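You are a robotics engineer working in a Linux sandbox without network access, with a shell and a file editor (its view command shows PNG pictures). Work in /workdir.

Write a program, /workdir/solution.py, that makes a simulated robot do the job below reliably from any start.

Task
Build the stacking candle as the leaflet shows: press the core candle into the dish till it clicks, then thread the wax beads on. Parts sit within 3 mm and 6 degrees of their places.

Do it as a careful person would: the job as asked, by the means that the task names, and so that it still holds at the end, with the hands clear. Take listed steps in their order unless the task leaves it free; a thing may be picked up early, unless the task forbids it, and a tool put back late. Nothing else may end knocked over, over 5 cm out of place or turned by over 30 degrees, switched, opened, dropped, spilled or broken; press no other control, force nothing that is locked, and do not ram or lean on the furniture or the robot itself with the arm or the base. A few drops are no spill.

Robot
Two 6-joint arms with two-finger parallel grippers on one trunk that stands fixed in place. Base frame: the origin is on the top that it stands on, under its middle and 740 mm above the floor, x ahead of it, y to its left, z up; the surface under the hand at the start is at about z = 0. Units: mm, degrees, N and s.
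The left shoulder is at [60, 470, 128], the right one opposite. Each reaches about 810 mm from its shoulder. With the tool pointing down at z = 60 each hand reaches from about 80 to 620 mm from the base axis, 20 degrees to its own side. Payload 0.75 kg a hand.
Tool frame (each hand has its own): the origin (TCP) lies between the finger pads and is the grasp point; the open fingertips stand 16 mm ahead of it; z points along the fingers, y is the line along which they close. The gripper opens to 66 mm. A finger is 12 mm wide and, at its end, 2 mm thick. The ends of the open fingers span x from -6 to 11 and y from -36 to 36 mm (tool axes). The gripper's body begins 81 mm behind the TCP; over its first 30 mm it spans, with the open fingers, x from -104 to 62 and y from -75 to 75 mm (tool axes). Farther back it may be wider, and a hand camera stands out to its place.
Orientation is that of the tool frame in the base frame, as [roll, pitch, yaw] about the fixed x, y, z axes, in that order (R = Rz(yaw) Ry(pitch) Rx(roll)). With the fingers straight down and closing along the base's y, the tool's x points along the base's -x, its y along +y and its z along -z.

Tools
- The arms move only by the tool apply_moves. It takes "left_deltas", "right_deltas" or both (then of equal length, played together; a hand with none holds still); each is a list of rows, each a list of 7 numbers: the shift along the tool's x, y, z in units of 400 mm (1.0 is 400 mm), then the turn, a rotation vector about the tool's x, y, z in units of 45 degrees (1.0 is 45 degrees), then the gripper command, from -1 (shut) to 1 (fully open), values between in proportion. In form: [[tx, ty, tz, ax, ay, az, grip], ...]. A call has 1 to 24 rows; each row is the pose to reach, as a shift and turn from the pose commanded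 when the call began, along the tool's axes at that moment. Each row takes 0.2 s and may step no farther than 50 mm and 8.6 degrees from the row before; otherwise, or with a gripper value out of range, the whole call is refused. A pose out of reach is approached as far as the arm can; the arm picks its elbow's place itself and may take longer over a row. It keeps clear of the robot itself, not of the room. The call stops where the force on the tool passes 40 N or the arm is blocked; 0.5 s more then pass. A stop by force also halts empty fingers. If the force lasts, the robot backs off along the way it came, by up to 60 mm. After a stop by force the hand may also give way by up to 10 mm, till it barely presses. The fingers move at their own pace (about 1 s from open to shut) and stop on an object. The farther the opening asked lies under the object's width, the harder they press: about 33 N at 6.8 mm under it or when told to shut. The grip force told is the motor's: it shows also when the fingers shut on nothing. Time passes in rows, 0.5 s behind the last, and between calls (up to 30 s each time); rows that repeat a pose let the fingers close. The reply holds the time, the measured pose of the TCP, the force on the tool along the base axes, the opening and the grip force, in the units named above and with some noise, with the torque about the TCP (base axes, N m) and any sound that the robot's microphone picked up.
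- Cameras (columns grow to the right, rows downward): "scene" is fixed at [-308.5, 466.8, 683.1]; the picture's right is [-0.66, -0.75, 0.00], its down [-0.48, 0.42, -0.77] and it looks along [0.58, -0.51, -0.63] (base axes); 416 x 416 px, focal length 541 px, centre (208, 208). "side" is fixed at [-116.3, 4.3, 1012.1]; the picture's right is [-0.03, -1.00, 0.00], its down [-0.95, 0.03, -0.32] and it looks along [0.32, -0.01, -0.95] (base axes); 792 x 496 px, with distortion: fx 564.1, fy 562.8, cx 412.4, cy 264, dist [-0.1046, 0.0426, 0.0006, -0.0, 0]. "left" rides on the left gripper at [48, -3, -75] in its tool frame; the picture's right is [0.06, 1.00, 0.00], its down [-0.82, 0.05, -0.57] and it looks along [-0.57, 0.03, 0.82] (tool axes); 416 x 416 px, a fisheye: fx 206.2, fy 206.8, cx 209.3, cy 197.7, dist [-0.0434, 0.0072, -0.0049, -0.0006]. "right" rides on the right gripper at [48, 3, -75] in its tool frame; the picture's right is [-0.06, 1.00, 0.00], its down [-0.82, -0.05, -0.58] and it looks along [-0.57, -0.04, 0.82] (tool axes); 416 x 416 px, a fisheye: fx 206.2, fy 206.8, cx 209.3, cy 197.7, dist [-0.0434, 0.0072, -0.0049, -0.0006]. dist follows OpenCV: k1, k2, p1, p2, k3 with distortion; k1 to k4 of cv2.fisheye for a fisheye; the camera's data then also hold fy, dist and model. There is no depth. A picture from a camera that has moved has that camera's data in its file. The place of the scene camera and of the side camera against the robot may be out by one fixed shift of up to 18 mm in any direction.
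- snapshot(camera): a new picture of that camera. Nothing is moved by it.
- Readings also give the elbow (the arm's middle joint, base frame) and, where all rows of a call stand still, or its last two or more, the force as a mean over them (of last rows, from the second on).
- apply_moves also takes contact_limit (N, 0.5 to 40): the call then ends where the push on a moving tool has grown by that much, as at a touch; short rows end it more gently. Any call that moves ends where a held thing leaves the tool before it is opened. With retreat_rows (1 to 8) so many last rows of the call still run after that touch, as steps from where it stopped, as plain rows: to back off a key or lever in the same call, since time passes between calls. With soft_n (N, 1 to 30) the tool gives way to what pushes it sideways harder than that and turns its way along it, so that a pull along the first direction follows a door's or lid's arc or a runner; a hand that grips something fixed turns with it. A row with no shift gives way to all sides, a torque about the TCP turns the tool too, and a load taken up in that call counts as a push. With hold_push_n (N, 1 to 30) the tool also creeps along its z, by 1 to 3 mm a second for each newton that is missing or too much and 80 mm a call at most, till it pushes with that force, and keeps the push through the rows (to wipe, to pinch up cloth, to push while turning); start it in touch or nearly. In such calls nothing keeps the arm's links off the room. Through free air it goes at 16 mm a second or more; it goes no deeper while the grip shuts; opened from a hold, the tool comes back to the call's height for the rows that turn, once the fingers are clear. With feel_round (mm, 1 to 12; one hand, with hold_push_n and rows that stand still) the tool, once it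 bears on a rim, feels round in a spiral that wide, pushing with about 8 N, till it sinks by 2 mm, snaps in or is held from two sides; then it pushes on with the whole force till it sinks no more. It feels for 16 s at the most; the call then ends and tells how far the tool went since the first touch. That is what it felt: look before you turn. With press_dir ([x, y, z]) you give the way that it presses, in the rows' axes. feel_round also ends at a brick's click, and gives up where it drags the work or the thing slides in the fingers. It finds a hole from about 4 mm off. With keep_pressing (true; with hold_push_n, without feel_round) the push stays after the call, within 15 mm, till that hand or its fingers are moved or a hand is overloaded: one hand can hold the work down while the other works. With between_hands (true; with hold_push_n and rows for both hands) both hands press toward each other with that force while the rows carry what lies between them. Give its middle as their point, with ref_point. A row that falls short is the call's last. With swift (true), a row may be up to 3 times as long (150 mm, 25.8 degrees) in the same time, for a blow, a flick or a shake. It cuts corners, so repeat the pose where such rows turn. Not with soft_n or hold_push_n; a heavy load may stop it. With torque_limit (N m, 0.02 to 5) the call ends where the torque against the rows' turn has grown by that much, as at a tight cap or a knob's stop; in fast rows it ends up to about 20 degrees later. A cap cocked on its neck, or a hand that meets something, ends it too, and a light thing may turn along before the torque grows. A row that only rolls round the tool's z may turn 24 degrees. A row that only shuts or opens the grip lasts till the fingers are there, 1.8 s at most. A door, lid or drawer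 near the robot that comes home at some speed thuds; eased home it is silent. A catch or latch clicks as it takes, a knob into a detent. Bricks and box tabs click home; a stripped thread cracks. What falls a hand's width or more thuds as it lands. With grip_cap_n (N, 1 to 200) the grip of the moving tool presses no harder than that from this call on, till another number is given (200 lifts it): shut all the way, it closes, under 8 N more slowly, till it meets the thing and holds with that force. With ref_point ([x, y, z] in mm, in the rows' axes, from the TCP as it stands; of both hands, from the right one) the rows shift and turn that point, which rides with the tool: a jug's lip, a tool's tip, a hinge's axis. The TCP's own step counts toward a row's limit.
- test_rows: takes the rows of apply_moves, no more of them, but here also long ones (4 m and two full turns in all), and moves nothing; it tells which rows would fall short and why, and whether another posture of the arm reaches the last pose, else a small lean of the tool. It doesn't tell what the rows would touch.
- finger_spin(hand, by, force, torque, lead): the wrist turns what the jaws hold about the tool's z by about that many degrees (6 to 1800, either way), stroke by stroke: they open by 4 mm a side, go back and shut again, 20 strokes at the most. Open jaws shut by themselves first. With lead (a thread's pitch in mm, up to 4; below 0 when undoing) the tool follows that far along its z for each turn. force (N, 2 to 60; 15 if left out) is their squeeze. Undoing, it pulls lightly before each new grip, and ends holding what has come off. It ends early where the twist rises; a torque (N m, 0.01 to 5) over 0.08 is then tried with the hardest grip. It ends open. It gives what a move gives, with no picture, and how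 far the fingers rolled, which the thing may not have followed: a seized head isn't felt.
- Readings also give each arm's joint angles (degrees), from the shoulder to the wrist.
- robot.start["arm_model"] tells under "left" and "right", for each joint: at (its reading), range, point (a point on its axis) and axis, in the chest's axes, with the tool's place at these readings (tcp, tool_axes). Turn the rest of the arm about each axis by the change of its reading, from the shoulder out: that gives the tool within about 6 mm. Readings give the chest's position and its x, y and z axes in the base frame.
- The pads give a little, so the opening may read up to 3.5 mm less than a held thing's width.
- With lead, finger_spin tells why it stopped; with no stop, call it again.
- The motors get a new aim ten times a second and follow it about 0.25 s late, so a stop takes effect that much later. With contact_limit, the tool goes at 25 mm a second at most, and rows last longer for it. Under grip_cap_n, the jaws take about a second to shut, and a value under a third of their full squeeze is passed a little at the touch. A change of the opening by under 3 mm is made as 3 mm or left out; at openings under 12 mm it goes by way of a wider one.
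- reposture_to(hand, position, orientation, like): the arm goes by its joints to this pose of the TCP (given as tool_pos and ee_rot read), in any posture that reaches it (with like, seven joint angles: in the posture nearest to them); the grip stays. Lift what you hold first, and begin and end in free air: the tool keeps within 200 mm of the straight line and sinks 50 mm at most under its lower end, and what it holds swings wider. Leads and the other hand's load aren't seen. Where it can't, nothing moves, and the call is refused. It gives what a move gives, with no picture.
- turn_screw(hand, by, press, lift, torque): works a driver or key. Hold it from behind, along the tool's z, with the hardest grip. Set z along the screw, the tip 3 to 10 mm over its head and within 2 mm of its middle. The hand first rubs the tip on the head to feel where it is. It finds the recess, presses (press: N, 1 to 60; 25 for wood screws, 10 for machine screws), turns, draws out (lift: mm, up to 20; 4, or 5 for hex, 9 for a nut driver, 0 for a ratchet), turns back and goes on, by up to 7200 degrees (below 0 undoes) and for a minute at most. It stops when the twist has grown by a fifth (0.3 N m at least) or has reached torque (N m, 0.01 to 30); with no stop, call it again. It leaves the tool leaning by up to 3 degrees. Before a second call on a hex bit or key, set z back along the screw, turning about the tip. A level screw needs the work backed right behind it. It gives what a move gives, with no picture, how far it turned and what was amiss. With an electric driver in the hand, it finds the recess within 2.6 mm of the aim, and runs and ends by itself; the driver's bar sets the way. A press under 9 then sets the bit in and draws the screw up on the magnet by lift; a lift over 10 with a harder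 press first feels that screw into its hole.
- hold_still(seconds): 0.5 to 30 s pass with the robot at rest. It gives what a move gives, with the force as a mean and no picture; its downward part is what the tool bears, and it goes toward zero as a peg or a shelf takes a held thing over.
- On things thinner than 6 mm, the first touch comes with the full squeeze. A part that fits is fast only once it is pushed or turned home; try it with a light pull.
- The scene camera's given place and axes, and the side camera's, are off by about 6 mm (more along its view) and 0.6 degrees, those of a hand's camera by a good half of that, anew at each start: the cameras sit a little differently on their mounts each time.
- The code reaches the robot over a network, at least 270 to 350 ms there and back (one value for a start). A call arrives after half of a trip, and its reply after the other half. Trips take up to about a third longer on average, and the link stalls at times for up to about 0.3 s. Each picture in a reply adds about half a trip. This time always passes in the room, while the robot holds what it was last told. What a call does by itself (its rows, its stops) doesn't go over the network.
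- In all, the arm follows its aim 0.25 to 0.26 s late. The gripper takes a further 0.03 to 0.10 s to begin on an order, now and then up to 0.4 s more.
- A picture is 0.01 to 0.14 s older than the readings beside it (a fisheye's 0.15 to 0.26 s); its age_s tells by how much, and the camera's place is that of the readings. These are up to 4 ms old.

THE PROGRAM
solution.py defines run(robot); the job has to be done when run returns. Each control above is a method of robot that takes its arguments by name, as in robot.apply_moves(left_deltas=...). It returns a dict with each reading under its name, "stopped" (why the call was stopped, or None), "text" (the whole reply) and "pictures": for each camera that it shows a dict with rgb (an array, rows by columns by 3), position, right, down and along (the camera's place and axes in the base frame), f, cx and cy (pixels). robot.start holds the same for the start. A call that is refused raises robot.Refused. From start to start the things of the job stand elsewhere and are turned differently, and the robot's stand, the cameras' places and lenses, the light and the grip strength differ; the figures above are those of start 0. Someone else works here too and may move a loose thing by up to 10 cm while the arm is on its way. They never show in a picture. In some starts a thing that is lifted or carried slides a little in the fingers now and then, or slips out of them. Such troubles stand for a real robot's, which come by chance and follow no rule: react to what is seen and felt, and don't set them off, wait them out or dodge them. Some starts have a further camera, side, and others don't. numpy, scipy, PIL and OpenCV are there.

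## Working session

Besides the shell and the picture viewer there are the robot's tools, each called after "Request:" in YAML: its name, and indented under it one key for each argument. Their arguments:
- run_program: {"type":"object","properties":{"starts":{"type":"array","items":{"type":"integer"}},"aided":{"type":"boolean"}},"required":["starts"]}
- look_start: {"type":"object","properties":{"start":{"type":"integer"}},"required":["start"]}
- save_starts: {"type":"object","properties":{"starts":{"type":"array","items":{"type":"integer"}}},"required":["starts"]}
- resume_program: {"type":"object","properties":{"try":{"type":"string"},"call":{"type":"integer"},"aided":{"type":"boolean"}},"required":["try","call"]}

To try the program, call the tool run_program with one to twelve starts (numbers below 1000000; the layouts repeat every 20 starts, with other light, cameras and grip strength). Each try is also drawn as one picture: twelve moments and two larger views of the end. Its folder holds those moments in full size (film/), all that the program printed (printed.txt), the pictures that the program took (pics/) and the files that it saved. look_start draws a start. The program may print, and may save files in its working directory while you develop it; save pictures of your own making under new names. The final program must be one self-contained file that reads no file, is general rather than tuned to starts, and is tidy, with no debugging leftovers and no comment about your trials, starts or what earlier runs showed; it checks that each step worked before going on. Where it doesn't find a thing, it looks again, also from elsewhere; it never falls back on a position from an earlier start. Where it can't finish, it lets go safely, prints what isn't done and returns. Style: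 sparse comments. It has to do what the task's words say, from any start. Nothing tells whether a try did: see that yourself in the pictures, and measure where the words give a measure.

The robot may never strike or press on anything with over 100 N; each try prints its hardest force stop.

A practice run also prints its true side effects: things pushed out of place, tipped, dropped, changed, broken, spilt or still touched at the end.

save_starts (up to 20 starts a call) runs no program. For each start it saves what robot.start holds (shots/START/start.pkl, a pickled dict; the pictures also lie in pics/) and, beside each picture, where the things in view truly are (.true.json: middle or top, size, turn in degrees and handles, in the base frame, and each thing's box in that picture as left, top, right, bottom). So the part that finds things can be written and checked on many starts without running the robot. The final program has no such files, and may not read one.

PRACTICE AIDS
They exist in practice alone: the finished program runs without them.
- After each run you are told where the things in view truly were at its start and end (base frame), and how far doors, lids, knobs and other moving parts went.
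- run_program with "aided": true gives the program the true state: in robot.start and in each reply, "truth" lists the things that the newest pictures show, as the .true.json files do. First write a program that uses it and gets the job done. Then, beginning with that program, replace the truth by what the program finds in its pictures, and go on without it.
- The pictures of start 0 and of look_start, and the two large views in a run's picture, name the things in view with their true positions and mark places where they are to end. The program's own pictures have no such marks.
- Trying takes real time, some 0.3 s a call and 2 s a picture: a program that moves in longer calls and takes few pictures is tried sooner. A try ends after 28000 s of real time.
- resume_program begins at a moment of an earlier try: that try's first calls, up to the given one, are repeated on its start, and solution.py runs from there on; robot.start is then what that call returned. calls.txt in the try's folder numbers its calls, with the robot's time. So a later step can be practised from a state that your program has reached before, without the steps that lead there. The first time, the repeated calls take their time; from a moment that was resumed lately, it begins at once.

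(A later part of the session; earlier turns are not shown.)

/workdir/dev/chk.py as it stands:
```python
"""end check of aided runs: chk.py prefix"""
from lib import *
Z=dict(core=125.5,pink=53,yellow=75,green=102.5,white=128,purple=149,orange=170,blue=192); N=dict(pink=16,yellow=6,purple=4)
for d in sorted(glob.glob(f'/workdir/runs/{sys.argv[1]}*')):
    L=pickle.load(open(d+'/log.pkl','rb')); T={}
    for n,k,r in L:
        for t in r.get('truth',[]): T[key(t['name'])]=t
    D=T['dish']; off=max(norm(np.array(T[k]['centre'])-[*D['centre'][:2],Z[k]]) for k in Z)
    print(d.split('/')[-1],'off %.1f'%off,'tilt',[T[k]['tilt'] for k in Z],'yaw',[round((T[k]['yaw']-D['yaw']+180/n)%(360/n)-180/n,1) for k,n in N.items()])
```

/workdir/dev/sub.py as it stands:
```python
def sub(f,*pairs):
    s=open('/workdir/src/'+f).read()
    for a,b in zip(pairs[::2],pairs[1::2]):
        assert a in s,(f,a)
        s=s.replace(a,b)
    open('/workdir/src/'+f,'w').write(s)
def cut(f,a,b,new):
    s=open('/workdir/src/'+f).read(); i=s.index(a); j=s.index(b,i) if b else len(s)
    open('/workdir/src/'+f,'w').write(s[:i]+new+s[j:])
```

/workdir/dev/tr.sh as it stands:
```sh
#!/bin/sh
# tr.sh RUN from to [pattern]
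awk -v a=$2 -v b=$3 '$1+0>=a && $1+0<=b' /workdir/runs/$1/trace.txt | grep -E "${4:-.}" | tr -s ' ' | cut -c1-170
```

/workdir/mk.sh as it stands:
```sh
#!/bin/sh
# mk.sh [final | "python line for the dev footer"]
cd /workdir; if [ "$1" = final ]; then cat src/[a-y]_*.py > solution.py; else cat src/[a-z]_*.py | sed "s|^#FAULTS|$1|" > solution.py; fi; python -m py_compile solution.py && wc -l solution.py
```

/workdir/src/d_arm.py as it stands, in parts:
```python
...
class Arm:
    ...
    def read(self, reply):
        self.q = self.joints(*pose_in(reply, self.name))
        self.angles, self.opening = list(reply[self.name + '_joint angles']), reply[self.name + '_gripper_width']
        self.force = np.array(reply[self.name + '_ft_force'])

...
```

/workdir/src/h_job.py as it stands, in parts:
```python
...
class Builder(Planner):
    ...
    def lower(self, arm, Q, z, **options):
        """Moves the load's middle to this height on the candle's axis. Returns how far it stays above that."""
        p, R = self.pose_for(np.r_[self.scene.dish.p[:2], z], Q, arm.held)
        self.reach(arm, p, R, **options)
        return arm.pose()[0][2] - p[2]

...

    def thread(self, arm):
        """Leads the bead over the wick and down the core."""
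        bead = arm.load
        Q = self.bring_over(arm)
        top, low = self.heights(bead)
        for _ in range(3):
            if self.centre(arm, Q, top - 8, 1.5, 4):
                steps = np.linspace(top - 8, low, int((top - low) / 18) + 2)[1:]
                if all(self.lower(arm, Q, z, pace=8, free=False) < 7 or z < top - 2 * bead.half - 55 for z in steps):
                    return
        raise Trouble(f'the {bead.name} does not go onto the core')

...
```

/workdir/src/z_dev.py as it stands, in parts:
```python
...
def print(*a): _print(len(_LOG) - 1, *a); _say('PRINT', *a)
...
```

Request:
run_program:
  starts: [260,261,262,264,267,270,272,273,275,276,277,279]
  aided: true

```text
start 260: the program ran to its end; ended at 665 s after 316 calls; force stops 0; side effects: none; picture: runs/027_start260/film.png
truly, at the start (base frame, mm): candle dish middle [296.0, 50.0, 26.0], turned -97.0 degrees; pink fluted bead middle [371.0, -245.0, 20.0], turned -133.0 degrees; yellow hexagon bead middle [252.0, -121.0, 21.0], turned -3.0 degrees; green ball bead middle [170.0, 33.0, 29.0], turned 17.0 degrees; white disc bead middle [162.0, 257.0, 14.0], turned -56.0 degrees; purple square bead middle [207.0, -237.0, 13.0], turned -10.0 degrees; orange disc bead middle [280.0, 248.0, 19.0], turned -170.0 degrees; blue cone bead middle [409.0, -60.0, 25.0], turned -139.0 degrees; core candle middle [381.0, 171.0, 113.0], turned -97.0 degrees; stacking candle work board middle [296.0, 50.0, 17.0], turned -97.0 degrees; stacking candle leaflet middle [582.0, -20.0, 133.0], turned -90.0 degrees; grooved post middle [288.0, -395.0, 81.0], turned -90.0 degrees; grooved post middle [228.0, -395.0, 81.0], turned -90.0 degrees; grooved post middle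 [348.0, -395.0, 81.0], turned -90.0 degrees; grooved post middle [408.0, -395.0, 81.0], turned -90.0 degrees
truly, at the end (base frame, mm): candle dish middle [296.0, 50.0, 26.0], turned -97.0 degrees; pink fluted bead middle [296.0, 50.0, 53.0], turned 40.0 degrees; yellow hexagon bead middle [297.0, 51.0, 75.0], turned 82.0 degrees; green ball bead middle [296.0, 50.0, 102.0], turned -46.0 degrees; white disc bead middle [296.0, 50.0, 128.0], turned 27.0 degrees; purple square bead middle [297.0, 51.0, 149.0], turned 84.0 degrees; orange disc bead middle [296.0, 51.0, 170.0], turned 131.0 degrees; blue cone bead middle [297.0, 50.0, 192.0], turned -85.0 degrees; core candle middle [296.0, 50.0, 126.0], turned -144.0 degrees; grooved post middle [348.0, -395.0, 81.0], turned -90.0 degrees; grooved post middle [288.0, -395.0, 81.0], turned -90.0 degrees; grooved post middle [408.0, -395.0, 81.0], turned -90.0 degrees; grooved post middle [228.0, -395.0, 81.0], turned -90.0 degrees; beeswax candle middle [233.0, -480.0, 43.0], turned -90.0 degrees; lantern roof middle [368.0, -520.0, 40.0], turned -90.0 degrees; candle cup middle [233.0, -570.0, 24.0], turned -90.0 degrees
316 The stacking candle is built.
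316 calls 317 cpu 28

start 261: the program ran to its end; ended at 631 s after 298 calls; force stops 0; side effects: none; picture: runs/027_start261/film.png
truly, at the start (base frame, mm): candle dish middle [300.0, -41.0, 26.0], turned -89.0 degrees; pink fluted bead middle [382.0, -304.0, 23.0], turned 34.0 degrees; yellow hexagon bead middle [209.0, 299.0, 10.0], turned -140.0 degrees; green ball bead middle [180.0, -171.0, 29.0], turned -106.0 degrees; white disc bead middle [318.0, 263.0, 8.0], turned -179.0 degrees; purple square bead middle [299.0, -218.0, 24.0], turned 107.0 degrees; orange disc bead middle [154.0, -29.0, 17.0], turned 47.0 degrees; blue cone bead middle [299.0, 153.0, 25.0], turned -24.0 degrees; core candle middle [368.0, 90.0, 113.0], turned -89.0 degrees; stacking candle work board middle [300.0, -41.0, 17.0], turned -89.0 degrees; stacking candle leaflet middle [569.0, 56.0, 133.0], turned -92.0 degrees; grooved post middle [348.0, -395.0, 81.0], turned -90.0 degrees; grooved post middle [408.0, -395.0, 81.0], turned -90.0 degrees; grooved post middle [288.0, -395.0, 81.0], turned -90.0 degrees; grooved post middle [228.0, -395.0, 81.0], turned -90.0 degrees
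truly, at the end (base frame, mm): candle dish middle [300.0, -42.0, 26.0], turned -89.0 degrees; pink fluted bead middle [300.0, -42.0, 53.0], turned 135.0 degrees; yellow hexagon bead middle [299.0, -42.0, 75.0], turned 93.0 degrees; green ball bead middle [300.0, -42.0, 102.0], turned -69.0 degrees; white disc bead middle [300.0, -42.0, 128.0], turned 39.0 degrees; purple square bead middle [300.0, -41.0, 149.0], turned -90.0 degrees; orange disc bead middle [299.0, -41.0, 170.0], turned -105.0 degrees; blue cone bead middle [300.0, -41.0, 192.0], turned -105.0 degrees; core candle middle [300.0, -42.0, 126.0], turned -177.0 degrees; grooved post middle [348.0, -395.0, 81.0], turned -90.0 degrees; grooved post middle [288.0, -395.0, 81.0], turned -90.0 degrees; grooved post middle [408.0, -395.0, 81.0], turned -90.0 degrees; grooved post middle [228.0, -395.0, 81.0], turned -90.0 degrees; beeswax candle middle [233.0, -480.0, 43.0], turned -90.0 degrees; lantern roof middle [368.0, -520.0, 40.0], turned -90.0 degrees; candle cup middle [233.0, -570.0, 24.0], turned -90.0 degrees
298 The stacking candle is built.
298 calls 299 cpu 25

start 262: the program ran to its end; ended at 650 s after 303 calls; force stops 0; side effects: none; picture: runs/027_start262/film.png
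truly, at the start (base frame, mm): candle dish middle [355.0, -31.0, 26.0], turned -90.0 degrees; pink fluted bead middle [482.0, -313.0, 21.0], turned 103.0 degrees; yellow hexagon bead middle [432.0, 196.0, 21.0], turned 37.0 degrees; green ball bead middle [453.0, -141.0, 29.0], turned -71.0 degrees; white disc bead middle [197.0, 149.0, 14.0], turned -21.0 degrees; purple square bead middle [323.0, -221.0, 24.0], turned -161.0 degrees; orange disc bead middle [380.0, 292.0, 8.0], turned -56.0 degrees; blue cone bead middle [190.0, -198.0, 14.0], turned -18.0 degrees; core candle middle [425.0, 99.0, 113.0], turned -90.0 degrees; stacking candle work board middle [355.0, -31.0, 17.0], turned -90.0 degrees; stacking candle leaflet middle [630.0, -29.0, 133.0], turned -90.0 degrees; grooved post middle [278.0, -395.0, 81.0], turned -90.0 degrees; grooved post middle [338.0, -395.0, 81.0], turned -90.0 degrees; grooved post middle [398.0, -395.0, 81.0], turned -90.0 degrees; grooved post middle [458.0, -395.0, 81.0], turned -90.0 degrees
truly, at the end (base frame, mm): candle dish middle [355.0, -31.0, 26.0], turned -90.0 degrees; pink fluted bead middle [354.0, -32.0, 53.0], turned -156.0 degrees; yellow hexagon bead middle [354.0, -31.0, 75.0], turned -92.0 degrees; green ball bead middle [355.0, -32.0, 102.0], turned -50.0 degrees; white disc bead middle [355.0, -31.0, 128.0], turned 68.0 degrees; purple square bead middle [355.0, -30.0, 149.0], turned 0.0 degrees; orange disc bead middle [354.0, -31.0, 170.0], turned 152.0 degrees; blue cone bead middle [354.0, -32.0, 192.0], turned 78.0 degrees; core candle middle [355.0, -31.0, 126.0], turned -129.0 degrees; grooved post middle [338.0, -395.0, 81.0], turned -90.0 degrees; grooved post middle [398.0, -395.0,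 81.0], turned -90.0 degrees; grooved post middle [278.0, -395.0, 81.0], turned -90.0 degrees; grooved post middle [458.0, -395.0, 81.0], turned -90.0 degrees; beeswax candle middle [283.0, -480.0, 43.0], turned -90.0 degrees; lantern roof middle [418.0, -520.0, 40.0], turned -90.0 degrees; candle cup middle [283.0, -570.0, 24.0], turned -90.0 degrees
214 Mishap: the white disc bead does not go onto the core.
303 The stacking candle is built.
303 calls 304 cpu 24

start 264: the program ran to its end; ended at 610 s after 281 calls; force stops 0; side effects: none; picture: runs/027_start264/film.png
truly, at the start (base frame, mm): candle dish middle [284.0, 12.0, 26.0], turned -84.0 degrees; pink fluted bead middle [275.0, -155.0, 23.0], turned 27.0 degrees; yellow hexagon bead middle [136.0, -199.0, 10.0], turned -72.0 degrees; green ball bead middle [395.0, -126.0, 29.0], turned -118.0 degrees; white disc bead middle [300.0, 258.0, 19.0], turned -74.0 degrees; purple square bead middle [285.0, -228.0, 24.0], turned 99.0 degrees; orange disc bead middle [149.0, 55.0, 19.0], turned -127.0 degrees; blue cone bead middle [177.0, -57.0, 25.0], turned -112.0 degrees; core candle middle [339.0, 149.0, 113.0], turned -84.0 degrees; stacking candle work board middle [284.0, 12.0, 17.0], turned -84.0 degrees; stacking candle leaflet middle [578.0, -15.0, 133.0], turned -89.0 degrees; grooved post middle [288.0, -395.0, 81.0], turned -90.0 degrees; grooved post middle [228.0, -395.0, 81.0], turned -90.0 degrees; grooved post middle [348.0, -395.0, 81.0], turned -90.0 degrees; grooved post middle [408.0, -395.0, 81.0], turned -90.0 degrees
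truly, at the end (base frame, mm): candle dish middle [284.0, 12.0, 26.0], turned -84.0 degrees; pink fluted bead middle [283.0, 11.0, 53.0], turned 93.0 degrees; yellow hexagon bead middle [283.0, 11.0, 75.0], turned -23.0 degrees; green ball bead middle [283.0, 11.0, 102.0], turned -83.0 degrees; white disc bead middle [284.0, 11.0, 128.0], turned 142.0 degrees; purple square bead middle [283.0, 12.0, 149.0], turned -83.0 degrees; orange disc bead middle [283.0, 12.0, 170.0], turned -39.0 degrees; blue cone bead middle [283.0, 12.0, 192.0], turned -143.0 degrees; core candle middle [284.0, 12.0, 126.0], turned -126.0 degrees; grooved post middle [348.0, -395.0, 81.0], turned -90.0 degrees; grooved post middle [288.0, -395.0, 81.0], turned -90.0 degrees; grooved post middle [408.0, -395.0, 81.0], turned -90.0 degrees; grooved post middle [228.0, -395.0, 81.0], turned -90.0 degrees; beeswax candle middle [233.0, -480.0, 43.0], turned -90.0 degrees; lantern roof middle [368.0, -520.0, 40.0], turned -90.0 degrees; candle cup middle [233.0, -570.0, 24.0], turned -90.0 degrees
281 The stacking candle is built.
281 calls 282 cpu 26

start 267: the program ran to its end; ended at 640 s after 292 calls; force stops 0; side effects: none; picture: runs/027_start267/film.png
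truly, at the start (base frame, mm): candle dish middle [238.0, -13.0, 26.0], turned -94.0 degrees; pink fluted bead middle [377.0, -296.0, 18.0], turned 126.0 degrees; yellow hexagon bead middle [104.0, 69.0, 21.0], turned -170.0 degrees; green ball bead middle [15.0, -187.0, 18.0], turned 28.0 degrees; white disc bead middle [303.0, 234.0, 19.0], turned -83.0 degrees; purple square bead middle [97.0, -73.0, 24.0], turned -29.0 degrees; orange disc bead middle [174.0, 158.0, 19.0], turned -144.0 degrees; blue cone bead middle [352.0, 67.0, 25.0], turned 72.0 degrees; core candle middle [317.0, 112.0, 113.0], turned -94.0 degrees; grooved post middle [408.0, -395.0, 81.0], turned -90.0 degrees; grooved post middle [348.0, -395.0, 81.0], turned -90.0 degrees; grooved post middle [288.0, -395.0, 81.0], turned -90.0 degrees; lantern roof middle [368.0, -520.0, 40.0], turned -90.0 degrees; grooved post middle [228.0, -395.0, 81.0], turned -90.0 degrees; beeswax candle middle [233.0, -480.0, 43.0], turned -90.0 degrees; candle cup middle [233.0, -570.0, 24.0], turned -90.0 degrees
truly, at the end (base frame, mm): candle dish middle [238.0, -12.0, 26.0], turned -94.0 degrees; pink fluted bead middle [238.0, -13.0, 53.0], turned -95.0 degrees; yellow hexagon bead middle [238.0, -13.0, 75.0], turned -32.0 degrees; green ball bead middle [238.0, -12.0, 102.0], turned -39.0 degrees; white disc bead middle [237.0, -13.0, 128.0], turned 130.0 degrees; purple square bead middle [238.0, -12.0, 149.0], turned -94.0 degrees; orange disc bead middle [237.0, -13.0, 170.0], turned -30.0 degrees; blue cone bead middle [237.0, -12.0, 192.0], turned 36.0 degrees; core candle middle [238.0, -12.0, 126.0], turned 143.0 degrees; grooved post middle [348.0, -395.0, 81.0], turned -90.0 degrees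; grooved post middle [288.0, -395.0, 81.0], turned -90.0 degrees; grooved post middle [408.0, -395.0, 81.0], turned -90.0 degrees; grooved post middle [228.0, -395.0, 81.0], turned -90.0 degrees; beeswax candle middle [233.0, -480.0, 43.0], turned -90.0 degrees; lantern roof middle [368.0, -520.0, 40.0], turned -90.0 degrees; candle cup middle [233.0, -570.0, 24.0], turned -90.0 degrees
292 The stacking candle is built.
292 calls 293 cpu 30

start 270: the program ran to its end; ended at 682 s after 329 calls; force stops 0; side effects: none; picture: runs/027_start270/film.png
truly, at the start (base frame, mm): candle dish middle [272.0, 46.0, 26.0], turned -80.0 degrees; pink fluted bead middle [247.0, -115.0, 23.0], turned -52.0 degrees; yellow hexagon bead middle [235.0, 253.0, 21.0], turned -141.0 degrees; green ball bead middle [150.0, -59.0, 29.0], turned -140.0 degrees; white disc bead middle [156.0, 28.0, 19.0], turned 101.0 degrees; purple square bead middle [402.0, -62.0, 24.0], turned 157.0 degrees; orange disc bead middle [105.0, 318.0, 8.0], turned -141.0 degrees; blue cone bead middle [318.0, -73.0, 25.0], turned -55.0 degrees; core candle middle [317.0, 186.0, 113.0], turned -80.0 degrees; grooved post middle [408.0, -345.0, 81.0], turned -90.0 degrees; grooved post middle [348.0, -345.0, 81.0], turned -90.0 degrees; lantern roof middle [368.0, -470.0, 40.0], turned -90.0 degrees; grooved post middle [288.0, -345.0, 81.0], turned -90.0 degrees; beeswax candle middle [233.0, -430.0, 43.0], turned -90.0 degrees; grooved post middle [228.0, -345.0, 81.0], turned -90.0 degrees; candle cup middle [233.0, -520.0, 24.0], turned -90.0 degrees
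truly, at the end (base frame, mm): candle dish middle [272.0, 45.0, 26.0], turned -80.0 degrees; pink fluted bead middle [271.0, 45.0, 53.0], turned -34.0 degrees; yellow hexagon bead middle [271.0, 44.0, 75.0], turned 161.0 degrees; green ball bead middle [272.0, 45.0, 102.0], turned 165.0 degrees; white disc bead middle [271.0, 45.0, 128.0], turned 59.0 degrees; purple square bead middle [272.0, 46.0, 149.0], turned -79.0 degrees; orange disc bead middle [272.0, 46.0, 170.0], turned 118.0 degrees; blue cone bead middle [272.0, 45.0, 192.0], turned -88.0 degrees; core candle middle [272.0, 45.0, 126.0], turned -120.0 degrees; grooved post middle [288.0, -345.0, 81.0], turned -90.0 degrees; grooved post middle [348.0, -345.0, 81.0], turned -90.0 degrees; grooved post middle [228.0, -345.0, 81.0], turned -90.0 degrees; grooved post middle [408.0, -345.0, 81.0], turned -90.0 degrees; beeswax candle middle [233.0, -430.0, 43.0], turned -90.0 degrees; lantern roof middle [368.0, -470.0, 40.0], turned -90.0 degrees; candle cup middle [233.0, -520.0, 24.0], turned -90.0 degrees
329 The stacking candle is built.
329 calls 330 cpu 31

start 272: the program ran to its end; ended at 735 s after 328 calls; force stops 0; side effects: none; picture: runs/027_start272/film.png
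truly, at the start (base frame, mm): candle dish middle [274.0, -23.0, 26.0], turned -94.0 degrees; pink fluted bead middle [307.0, -153.0, 23.0], turned -100.0 degrees; yellow hexagon bead middle [159.0, 229.0, 21.0], turned 158.0 degrees; green ball bead middle [157.0, -149.0, 29.0], turned -68.0 degrees; white disc bead middle [241.0, 159.0, 19.0], turned 10.0 degrees; purple square bead middle [146.0, -266.0, 24.0], turned 143.0 degrees; orange disc bead middle [319.0, 274.0, 8.0], turned -113.0 degrees; blue cone bead middle [123.0, -42.0, 22.0], turned -82.0 degrees; core candle middle [353.0, 102.0, 113.0], turned -94.0 degrees; grooved post middle [408.0, -395.0, 81.0], turned -90.0 degrees; grooved post middle [348.0, -395.0, 81.0], turned -90.0 degrees; grooved post middle [288.0, -395.0, 81.0], turned -90.0 degrees; lantern roof middle [368.0, -520.0, 40.0], turned -90.0 degrees; grooved post middle [228.0, -395.0, 81.0], turned -90.0 degrees; beeswax candle middle [233.0, -480.0, 43.0], turned -90.0 degrees; candle cup middle [233.0, -570.0, 24.0], turned -90.0 degrees
truly, at the end (base frame, mm): candle dish middle [274.0, -23.0, 26.0], turned -94.0 degrees; pink fluted bead middle [274.0, -22.0, 53.0], turned -162.0 degrees; yellow hexagon bead middle [274.0, -23.0, 75.0], turned 87.0 degrees; green ball bead middle [273.0, -23.0, 102.0], turned -135.0 degrees; white disc bead middle [274.0, -23.0, 128.0], turned -108.0 degrees; purple square bead middle [273.0, -22.0, 149.0], turned -94.0 degrees; orange disc bead middle [273.0, -22.0, 170.0], turned 85.0 degrees; blue cone bead middle [273.0, -22.0, 192.0], turned -100.0 degrees; core candle middle [274.0, -23.0, 126.0], turned 159.0 degrees; grooved post middle [348.0, -395.0, 81.0], turned -90.0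 degrees; grooved post middle [408.0, -395.0, 81.0], turned -90.0 degrees; grooved post middle [288.0, -395.0, 81.0], turned -90.0 degrees; grooved post middle [228.0, -395.0, 81.0], turned -90.0 degrees; beeswax candle middle [233.0, -480.0, 43.0], turned -90.0 degrees; lantern roof middle [368.0, -520.0, 40.0], turned -90.0 degrees; candle cup middle [233.0, -570.0, 24.0], turned -90.0 degrees
73 Mishap: the pink fluted bead left the fingers.
328 The stacking candle is built.
328 calls 329 cpu 31

start 273: the program ran to its end; ended at 609 s after 284 calls; force stops 0; side effects: none; picture: runs/027_start273/film.png
truly, at the start (base frame, mm): candle dish middle [287.0, -47.0, 26.0], turned -95.0 degrees; pink fluted bead middle [166.0, -34.0, 23.0], turned 100.0 degrees; yellow hexagon bead middle [228.0, 290.0, 10.0], turned -93.0 degrees; green ball bead middle [228.0, -164.0, 29.0], turned -82.0 degrees; white disc bead middle [320.0, 296.0, 8.0], turned -118.0 degrees; purple square bead middle [365.0, -235.0, 24.0], turned 12.0 degrees; orange disc bead middle [317.0, 142.0, 19.0], turned 153.0 degrees; blue cone bead middle [292.0, -190.0, 25.0], turned -22.0 degrees; core candle middle [368.0, 76.0, 113.0], turned -95.0 degrees; grooved post middle [408.0, -395.0, 81.0], turned -90.0 degrees; grooved post middle [348.0, -395.0, 81.0], turned -90.0 degrees; grooved post middle [288.0, -395.0, 81.0], turned -90.0 degrees; lantern roof middle [368.0, -520.0, 40.0], turned -90.0 degrees; grooved post middle [228.0, -395.0, 81.0], turned -90.0 degrees; beeswax candle middle [233.0, -480.0, 43.0], turned -90.0 degrees; candle cup middle [233.0, -570.0, 24.0], turned -90.0 degrees
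truly, at the end (base frame, mm): candle dish middle [286.0, -46.0, 26.0], turned -95.0 degrees; pink fluted bead middle [287.0, -47.0, 53.0], turned 154.0 degrees; yellow hexagon bead middle [285.0, -46.0, 75.0], turned 84.0 degrees; green ball bead middle [286.0, -46.0, 102.0], turned -51.0 degrees; white disc bead middle [286.0, -46.0, 128.0], turned 71.0 degrees; purple square bead middle [286.0, -46.0, 149.0], turned 85.0 degrees; orange disc bead middle [286.0, -45.0, 170.0], turned 85.0 degrees; blue cone bead middle [286.0, -46.0, 192.0], turned 8.0 degrees; core candle middle [286.0, -46.0, 126.0], turned -142.0 degrees; grooved post middle [348.0, -395.0, 81.0], turned -90.0 degrees; grooved post middle [288.0, -395.0, 81.0], turned -90.0 degrees; grooved post middle [408.0, -395.0, 81.0], turned -90.0 degrees; grooved post middle [228.0, -395.0, 81.0], turned -90.0 degrees; beeswax candle middle [233.0, -480.0, 43.0], turned -90.0 degrees; lantern roof middle [368.0, -520.0, 40.0], turned -90.0 degrees; candle cup middle [233.0, -570.0, 24.0], turned -90.0 degrees
284 The stacking candle is built.
284 calls 285 cpu 21

start 275: the program ran to its end; ended at 795 s after 361 calls; force stops 0; side effects: none; picture: runs/027_start275/film.png
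truly, at the start (base frame, mm): candle dish middle [268.0, 34.0, 26.0], turned -99.0 degrees; pink fluted bead middle [331.0, -167.0, 23.0], turned -35.0 degrees; yellow hexagon bead middle [198.0, 215.0, 21.0], turned -9.0 degrees; green ball bead middle [85.0, -107.0, 21.0], turned -47.0 degrees; white disc bead middle [394.0, 212.0, 19.0], turned 169.0 degrees; purple square bead middle [243.0, -263.0, 18.0], turned -40.0 degrees; orange disc bead middle [133.0, 36.0, 19.0], turned 171.0 degrees; blue cone bead middle [398.0, -29.0, 25.0], turned 172.0 degrees; core candle middle [357.0, 151.0, 113.0], turned -99.0 degrees; grooved post middle [408.0, -395.0, 81.0], turned -90.0 degrees; grooved post middle [348.0, -395.0, 81.0], turned -90.0 degrees; grooved post middle [288.0, -395.0, 81.0], turned -90.0 degrees; lantern roof middle [368.0, -520.0, 40.0], turned -90.0 degrees; grooved post middle [228.0, -395.0, 81.0], turned -90.0 degrees; beeswax candle middle [233.0, -480.0, 43.0], turned -90.0 degrees; candle cup middle [233.0, -570.0, 24.0], turned -90.0 degrees
truly, at the end (base frame, mm): candle dish middle [268.0, 33.0, 26.0], turned -99.0 degrees; pink fluted bead middle [269.0, 33.0, 53.0], turned 35.0 degrees; yellow hexagon bead middle [269.0, 33.0, 75.0], turned 84.0 degrees; green ball bead middle [269.0, 33.0, 102.0], turned -159.0 degrees; white disc bead middle [268.0, 33.0, 128.0], turned 47.0 degrees; purple square bead middle [269.0, 34.0, 149.0], turned 171.0 degrees; orange disc bead middle [268.0, 33.0, 170.0], turned 178.0 degrees; blue cone bead middle [269.0, 34.0, 192.0], turned -165.0 degrees; core candle middle [268.0, 33.0, 126.0], turned -148.0 degrees; grooved post middle [288.0, -395.0, 81.0], turned -90.0 degrees; grooved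 post middle [348.0, -395.0, 81.0], turned -90.0 degrees; grooved post middle [228.0, -395.0, 81.0], turned -90.0 degrees; grooved post middle [408.0, -395.0, 81.0], turned -90.0 degrees; beeswax candle middle [233.0, -480.0, 43.0], turned -90.0 degrees; lantern roof middle [368.0, -520.0, 40.0], turned -90.0 degrees; candle cup middle [233.0, -570.0, 24.0], turned -90.0 degrees
177 Mishap: the white disc bead left the fingers.
361 The stacking candle is built.
361 calls 362 cpu 40

start 276: the program ran to its end; ended at 696 s after 326 calls; force stops 0; side effects: none; picture: runs/027_start276/film.png
truly, at the start (base frame, mm): candle dish middle [307.0, -46.0, 26.0], turned -86.0 degrees; pink fluted bead middle [447.0, -290.0, 23.0], turned -1.0 degrees; yellow hexagon bead middle [195.0, 195.0, 21.0], turned -25.0 degrees; green ball bead middle [169.0, -37.0, 29.0], turned 139.0 degrees; white disc bead middle [135.0, 111.0, 14.0], turned 97.0 degrees; purple square bead middle [224.0, -302.0, 24.0], turned 9.0 degrees; orange disc bead middle [279.0, 306.0, 8.0], turned -139.0 degrees; blue cone bead middle [301.0, -154.0, 25.0], turned -42.0 degrees; core candle middle [367.0, 88.0, 113.0], turned -86.0 degrees; grooved post middle [408.0, -395.0, 81.0], turned -90.0 degrees; grooved post middle [348.0, -395.0, 81.0], turned -90.0 degrees; grooved post middle [288.0, -395.0, 81.0], turned -90.0 degrees; lantern roof middle [368.0, -520.0, 40.0], turned -90.0 degrees; grooved post middle [228.0, -395.0, 81.0], turned -90.0 degrees; beeswax candle middle [233.0, -480.0, 43.0], turned -90.0 degrees; candle cup middle [233.0, -570.0, 24.0], turned -90.0 degrees
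truly, at the end (base frame, mm): candle dish middle [307.0, -46.0, 26.0], turned -86.0 degrees; pink fluted bead middle [306.0, -45.0, 53.0], turned 139.0 degrees; yellow hexagon bead middle [307.0, -45.0, 75.0], turned -27.0 degrees; green ball bead middle [306.0, -46.0, 102.0], turned -147.0 degrees; white disc bead middle [307.0, -46.0, 128.0], turned -163.0 degrees; purple square bead middle [307.0, -45.0, 149.0], turned -176.0 degrees; orange disc bead middle [307.0, -45.0, 170.0], turned -100.0 degrees; blue cone bead middle [307.0, -46.0, 192.0], turned -128.0 degrees; core candle middle [307.0, -46.0, 126.0], turned -127.0 degrees; grooved post middle [348.0, -395.0, 81.0], turned -90.0 degrees; grooved post middle [408.0, -395.0, 81.0], turned -90.0 degrees; grooved post middle [288.0, -395.0, 81.0], turned -90.0 degrees; grooved post middle [228.0, -395.0, 81.0], turned -90.0 degrees; beeswax candle middle [233.0, -480.0, 43.0], turned -90.0 degrees; lantern roof middle [368.0, -520.0, 40.0], turned -90.0 degrees; candle cup middle [233.0, -570.0, 24.0], turned -90.0 degrees
326 The stacking candle is built.
326 calls 327 cpu 34

start 277: the program ran to its end; ended at 632 s after 294 calls; force stops 0; side effects: none; picture: runs/027_start277/film.png
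truly, at the start (base frame, mm): candle dish middle [334.0, -31.0, 26.0], turned -94.0 degrees; pink fluted bead middle [346.0, -179.0, 23.0], turned 9.0 degrees; yellow hexagon bead middle [447.0, -6.0, 21.0], turned 99.0 degrees; green ball bead middle [444.0, -184.0, 29.0], turned -64.0 degrees; white disc bead middle [360.0, 302.0, 8.0], turned -125.0 degrees; purple square bead middle [209.0, 22.0, 24.0], turned -126.0 degrees; orange disc bead middle [235.0, 217.0, 19.0], turned -105.0 degrees; blue cone bead middle [163.0, -266.0, 20.0], turned -30.0 degrees; core candle middle [412.0, 94.0, 113.0], turned -94.0 degrees; stacking candle work board middle [334.0, -31.0, 17.0], turned -94.0 degrees; stacking candle leaflet middle [612.0, 72.0, 133.0], turned -92.0 degrees; grooved post middle [278.0, -395.0, 81.0], turned -90.0 degrees; grooved post middle [338.0, -395.0, 81.0], turned -90.0 degrees; grooved post middle [398.0, -395.0, 81.0], turned -90.0 degrees; grooved post middle [458.0, -395.0, 81.0], turned -90.0 degrees
truly, at the end (base frame, mm): candle dish middle [333.0, -32.0, 26.0], turned -94.0 degrees; pink fluted bead middle [333.0, -32.0, 53.0], turned 42.0 degrees; yellow hexagon bead middle [333.0, -33.0, 75.0], turned 147.0 degrees; green ball bead middle [333.0, -32.0, 102.0], turned -26.0 degrees; white disc bead middle [333.0, -33.0, 128.0], turned 59.0 degrees; purple square bead middle [334.0, -33.0, 149.0], turned -93.0 degrees; orange disc bead middle [334.0, -32.0, 170.0], turned 156.0 degrees; blue cone bead middle [334.0, -33.0, 192.0], turned 158.0 degrees; core candle middle [333.0, -32.0, 126.0], turned 177.0 degrees; grooved post middle [338.0, -395.0, 81.0], turned -90.0 degrees; grooved post middle [398.0, -395.0, 81.0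], turned -90.0 degrees; grooved post middle [278.0, -395.0, 81.0], turned -90.0 degrees; grooved post middle [458.0, -395.0, 81.0], turned -90.0 degrees; beeswax candle middle [283.0, -480.0, 43.0], turned -90.0 degrees; lantern roof middle [418.0, -520.0, 40.0], turned -90.0 degrees; candle cup middle [283.0, -570.0, 24.0], turned -90.0 degrees
294 The stacking candle is built.
294 calls 295 cpu 28

start 279: the program ran to its end; ended at 621 s after 294 calls; force stops 0; side effects: none; picture: runs/027_start279/film.png
truly, at the start (base frame, mm): candle dish middle [337.0, -51.0, 26.0], turned -90.0 degrees; pink fluted bead middle [301.0, -187.0, 23.0], turned -18.0 degrees; yellow hexagon bead middle [324.0, 147.0, 21.0], turned 164.0 degrees; green ball bead middle [176.0, 125.0, 21.0], turned -25.0 degrees; white disc bead middle [426.0, 240.0, 15.0], turned -28.0 degrees; purple square bead middle [215.0, -25.0, 24.0], turned 82.0 degrees; orange disc bead middle [212.0, 236.0, 15.0], turned 67.0 degrees; blue cone bead middle [188.0, -166.0, 22.0], turned -22.0 degrees; core candle middle [407.0, 79.0, 113.0], turned -90.0 degrees; stacking candle work board middle [337.0, -51.0, 17.0], turned -90.0 degrees; stacking candle leaflet middle [618.0, -28.0, 133.0], turned -90.0 degrees; grooved post middle [338.0, -395.0, 81.0], turned -90.0 degrees; grooved post middle [398.0, -395.0, 81.0], turned -90.0 degrees; grooved post middle [278.0, -395.0, 81.0], turned -90.0 degrees; grooved post middle [458.0, -395.0, 81.0], turned -90.0 degrees
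truly, at the end (base frame, mm): candle dish middle [337.0, -52.0, 26.0], turned -90.0 degrees; pink fluted bead middle [336.0, -51.0, 53.0], turned -135.0 degrees; yellow hexagon bead middle [336.0, -52.0, 75.0], turned -150.0 degrees; green ball bead middle [336.0, -53.0, 102.0], turned -126.0 degrees; white disc bead middle [337.0, -52.0, 128.0], turned 168.0 degrees; purple square bead middle [337.0, -53.0, 149.0], turned 89.0 degrees; orange disc bead middle [336.0, -51.0, 170.0], turned -4.0 degrees; blue cone bead middle [337.0, -53.0, 192.0], turned 160.0 degrees; core candle middle [337.0, -52.0, 126.0], turned -121.0 degrees; grooved post middle [338.0, -395.0, 81.0], turned -90.0 degrees; grooved post middle [278.0, -395.0, 81.0], turned -90.0 degrees; grooved post middle [398.0, -395.0, 81.0], turned -90.0 degrees; grooved post middle [458.0, -395.0, 81.0], turned -90.0 degrees; beeswax candle middle [283.0, -480.0, 43.0], turned -90.0 degrees; lantern roof middle [418.0, -520.0, 40.0], turned -90.0 degrees; candle cup middle [283.0, -570.0, 24.0], turned -90.0 degrees
294 The stacking candle is built.
294 calls 295 cpu 27
```

```bash
cd /workdir/dev; python chk.py 027; ./tr.sh 027_start262 170 222; grep -c "OUT OF" ../runs/027*/trace.txt | grep -v ':0'
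```

```text
027_start260 off 1.4 tilt [0, 0, 0, 0, 0, 0, 0, 0] yaw [2.0, -1.0, 1.0]
027_start261 off 1.4 tilt [0, 0, 0, 0, 0, 0, 0, 0] yaw [-1.0, 2.0, -1.0]
027_start262 off 1.4 tilt [0, 0, 0, 0, 0, 0, 0, 0] yaw [1.5, -2.0, 0.0]
027_start264 off 1.5 tilt [0, 0, 0, 0, 0, 0, 0, 0] yaw [-3.0, 1.0, 1.0]
027_start267 off 1.4 tilt [0, 0, 0, 180, 0, 0, 0, 0] yaw [-1.0, 2.0, 0.0]
027_start270 off 1.4 tilt [0, 0, 0, 0, 0, 0, 0, 0] yaw [1.0, 1.0, 1.0]
027_start272 off 1.4 tilt [0, 0, 0, 0, 0, 0, 0, 0] yaw [-0.5, 1.0, 0.0]
027_start273 off 1.4 tilt [0, 0, 0, 0, 0, 0, 0, 0] yaw [1.5, -1.0, 0.0]
027_start275 off 1.4 tilt [0, 0, 0, 0, 0, 0, 0, 0] yaw [-1.0, 3.0, 0.0]
027_start276 off 1.4 tilt [0, 0, 0, 0, 0, 0, 0, 0] yaw [0.0, -1.0, 0.0]
027_start277 off 1.4 tilt [0, 0, 0, 0, 0, 0, 0, 0] yaw [1.0, 1.0, 1.0]
027_start279 off 1.5 tilt [0, 0, 0, 0, 0, 0, 0, 0] yaw [0.0, 0.0, -1.0]
 170 look r ok [292.1 -53.9 191.5] az 21 t 42 shift [-0.3 0.2 -0.4]
 170 dish True 0.58 91.67 [343.9 -34.3 41.2] err [ 0.2 -0.1 0.2] tilt 0/0 true [355. -31. 26.]
 170 seat green True 0.60 42.85 [355. -32. 103.]
 170 plan white left [3.5 0. 9.5] tilt 40
 170 route r 2 [ 9. -17.1 90.6 10.3 96.9 -14.5]
 172 route l 2 [-48.7 11.5 106.7 -24.6 73.7 139.2]
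 176 look l ok [223.5 157.3 91.3] az -164 t 28 shift [0.3 0.1 0.1]
 176 update white True err [0.6 0.1 1.1] tilt 15/16 true [197. 149. 14.]
 176 plan white left [3.5 0. 9.5] tilt 40
 177 reach [219.9 150.3 93. ] off [ 1. 1.8 -0.6] 0.4 F [-5. 5.7 -0.8]
 178 look l ok [220.2 151.7 92.4] az -173 t 25 shift [-0.2 -0.1 0. ]
 178 examine white 0.85 err [0.4 0.2 0.7] tilt 15/16 true [197. 149. 14.]
 179 reach [197.2 147.9 44.7] off [-0.9 -1.6 1. ] 0.1 F [ 0.9 -1. 3.2]
 180 look l ok [196.9 146.5 45.6] az -174 t 25 shift [ 0.2 0.1 -0.1]
 180 examine white 0.83 err [ 0.4 -0.4 0.7] tilt 15/16 true [197. 149. 14.]
 181 reach [187.8 146.3 24.8] off [-0.4 -0.4 0.4] 0.1 F [ 1.9 -1.4 3.3]
 182 look l ok [187.6 146. 25.2] az -174 t 25 shift [ 0.2 0.1 -0.1]
 182 examine white 0.77 err [ 0.5 -0.3 1. ] tilt 16/16 true [197. 149. 14.]
 183 grip 0 52.80
 184 reach [187.7 145.9 52.3] off [-0. -0.9 0.2] 0.2 F [-0.8 1.1 -5.7]
 185 reach [187.7 145.9 84.3] off [ 0.1 -0.5 0.5] 0.2 F [-0.1 -0.4 -5.9]
 186 look l ok [187. 145. 84.8] az -173 t 25 shift [-0.3 -0.3 0. ]
 186 held white 0.79 [3.5 0.3 9.1] lean 15.0 err [-0.2 -0. -1. ] tilt 15/15 true [197. 147. 76.]
 186 route l 2 [-54. 21.1 62.2 -20.8 60.2 34.6]
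 189 look l ok [341.6 -29.6 262.4] az -86 t 40 shift [0. 0.3 0.1]
 189 held white 0.77 [3.6 0.4 9. ] lean 1.2 err [1.4 1.7 0.1] tilt 1/1 true [352. -31. 253.]
 189 dish True 0.67 58.03 [344.1 -34. 41.1] err [1.3 0.2 0.1] tilt 0/0 true [354. -31. 26.] miss [ -2. 1.6 204. ]
 192 reach [343.5 -30.9 259.3] off [0.9 0.8 0. ] 0.4 F [ 5.6 -9.5 2.4]
 193 look l ok [344. -30.1 259.4] az -85 t 41 shift [-0.2 0.2 0.1]
 193 held white 0.75 [3.6 0.5 9. ] lean 0.4 err [1. 1. 1.2] tilt 0/0 true [355. -31. 249.]
 193 dish True 0.72 63.71 [343.9 -34.5 41.1] err [ 1.2 -0.3 0.1] tilt 0/0 true [354. -31. 26.] miss [ 0.9 1.3 201.1]
 196 reach [343.2 -31.5 259.3] off [ 0.8 -0.7 -2.4] 0.3 F [ 8. -9.5 3.9]
 197 look l ok [343.9 -32.3 256.9] az -85 t 40 shift [-0.2 0. 0.1]
 197 held white 0.77 [3.6 0.5 9.1] lean 0.4 err [0.9 0.9 0.7] tilt 0/0 true [355. -33. 247.]
 197 dish True 0.65 57.45 [344.1 -34.6 41.1] err [ 1.3 -0.4 0.1] tilt 0/0 true [354. -31. 26.] miss [ 0.5 -0.7 198.6]
 198 reach [343.4 -31.5 244.6] off [ 0.3 -0.9 -3.9] 0.5 F [ 7.6 -9.5 2.8]
 199 reach [343.4 -31.5 229.8] off [ 0.1 -0.4 0.3] 0.2 F [ 6.3 -8.3 4.5]
 200 reach [343.4 -31.5 215.1] off [-0. 0.6 8.2] 0.6 F [ 5.2 -6. 3.2]
 203 reach [343.4 -31.5 259.3] off [ 0.2 -0.8 -1.2] 0.3 F [ 6.1 -8.2 2. ]
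 204 look l ok [343.4 -32.2 258. ] az -85 t 40 shift [-0.2 0.1 -0.1]
 204 held white 0.74 [3.6 0.5 9. ] lean 0.4 err [0.4 1. 0.8] tilt 0/0 true [355. -33. 248.]
 204 dish True 0.66 58.33 [343.9 -34.5 41.1] err [ 1.2 -0.3 0.1] tilt 0/0 true [354. -31. 26.] miss [ 0.1 -0.7 199.7]
 205 reach [343.2 -31.4 244.6] off [ 1. -1.5 -4.1] 0.4 F [ 7.4 -9.4 3.1]
 206 reach [343.2 -31.4 229.8] off [ 0.3 -1.4 1.4] 0.3 F [ 6. -6.6 4.4]
 207 reach [343.2 -31.4 215.1] off [0.1 0.5 7.6] 0.9 F [ 4.5 -4.8 3.3]
 210 reach [343.2 -31.4 259.3] off [ 1.2 -0.3 -0.8] 0.3 F [ 7.9 -10.2 3.1]
 211 look l ok [344.5 -31.7 258.5] az -84 t 41 shift [-0.1 0.1 -0. ]
 211 held white 0.74 [3.7 0.5 8.9] lean 0.5 err [0.6 1.6 0.4] tilt 0/0 true [356. -33. 249.]
 211 dish True 0.68 60.69 [344. -35. 41.1] err [ 0.2 -0.8 0.1] tilt 0/0 true [355. -31. 26.] miss [ 1.4 0.4 200.3]
 212 reach [343.2 -32.1 244.5] off [ 0.1 -1.3 2.5] 0.5 F [ 3.6 -4.4 0.4]
 213 reach [343.2 -32.1 229.8] off [ 1. -0.6 2. ] 0.4 F [ 6.4 -7.1 4.2]
 214 reach [343.2 -32.1 215. ] off [-0.2 1.2 8.4] 0.9 F [ 4.1 -5.6 2.5]
 214 PRINT Mishap: the white disc bead does not go onto the core.
 215 grip 66.00 65.60
 216 reach [338. 18.7 279.4] off [-0.5 -0.1 -1.9] 0.4 F [ 3.6 -5.7 1.3]
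 217 look l ok [337.6 19.1 277.6] az -85 t 41 shift [-0.1 0.5 0. ]
 217 dish True 0.50 43.66 [343.7 -34.5 41.1] err [-0.1 -0.3 0.1] tilt 0/0 true [355. -31. 26.]
 217 seat white True 0.80 56.04 [355. -31. 128.]
 217 plan purple right [3.5 0. 9.5] tilt 40
 217 route l 1 [-13.1 -19. 92.3 -0.6 94.6 10.6]
 218 route r 1 [ 60.9 26.9 86.9 -19.2 95.9 138.1]
 221 look r ok [ 295.9 -174. 90.3] az -71 t 40 shift [-0.1 -0.1 -0.1]
 221 update purple True err [ 0.9 -0.4 0. ] tilt 0/0 true [ 323. -221. 24.]
 221 plan purple right [3.5 0. 9.5] tilt 40
 222 reach [ 306.3 -207.8 50.4] off [0.5 1.1 0.7] 0.3 F [3.5 6.7 0.2]
```

```bash
cd /workdir/dev; python - <<'E'
import re,glob,numpy as np
V=[]
for d in sorted(glob.glob('/workdir/runs/0*')):
    if int(d.split('/')[-1][:3])<18: continue
    try: lines=open(d+'/trace.txt').read().split('\n')
    except: continue
    run=[];name=None
    for l in lines:
        m=re.match(r'\s*(\d+)\s+held (\S+)',l)
        if m: name=m.group(2)
        m=re.match(r'\s*(\d+)\s+reach \[(.*?)\] off \[(.*?)\] \S+ F \[(.*?)\]',l)
        if m: run.append((int(m.group(1)),*[np.array(x.split(),float)[2] for x in m.groups()[1:]]))
        elif 'MOVED' not in l and 'HEARD' not in l:
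            if len(run)>=2 and run[0][1]>200 and run[1][1]<run[0][1]-8 and name!='core':
                for k,r in enumerate(run):
                    if r[1]>185 and (k==0 or r[1]<run[k-1][1]): V.append((d[-12:],name,*r))
            run=[]
z=np.array([v[4] for v in V]); print(len(z),np.percentile(z,[1,50,90,99]))
for v in V:
    if v[4]>5: print(*v)
E
```

```text
1411 [-4.09  0.    1.9   4.5 ]
018_start102 green 162 203.4 5.3 7.1
018_start106 purple 309 217.0 9.1 9.8
018_start106 purple 316 216.9 8.4 9.4
018_start110 purple 225 219.6 6.5 2.3
026_start240 purple 216 225.9 6.6 6.9
026_start240 purple 217 211.3 20.6 15.7
026_start240 purple 225 210.6 18.8 16.2
026_start240 purple 233 210.1 16.2 16.5
027_start260 purple 243 210.0 9.4 10.5
027_start262 white 200 215.1 8.2 3.2
027_start262 white 207 215.1 7.6 3.3
027_start262 white 214 215.0 8.4 2.5
027_start279 purple 218 221.2 8.5 3.6
```

```bash
cd /workdir/dev; python - <<'E'
from sub import *
sub('h_job.py',"""                if all(self.lower(arm, Q, z, pace=8, free=False) < 7 or z < top - 2 * bead.half - 55 for z in steps):
""","""                if all(self.sinks(arm, Q, z) or z < top - 2 * bead.half - 55 for z in steps):
""",
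"""    def thread(self, arm):
""","""    def sinks(self, arm, Q, z):
        \"\"\"Lowers the bead and tells whether it went freely; the soft arm may trail a little without a touch.\"\"\"
        above = self.lower(arm, Q, z, pace=8, free=False)
        return above < 7 or (above < 11 and arm.force[2] < 6)

    def thread(self, arm):
""")
E
cd ..; ./mk.sh final; cp -r src bak/src_v6; cp solution.py bak/solution_v6.py; grep -nE "open\(|pickle|truth|_say|FAULT" solution.py
```

```text
1649 solution.py
```

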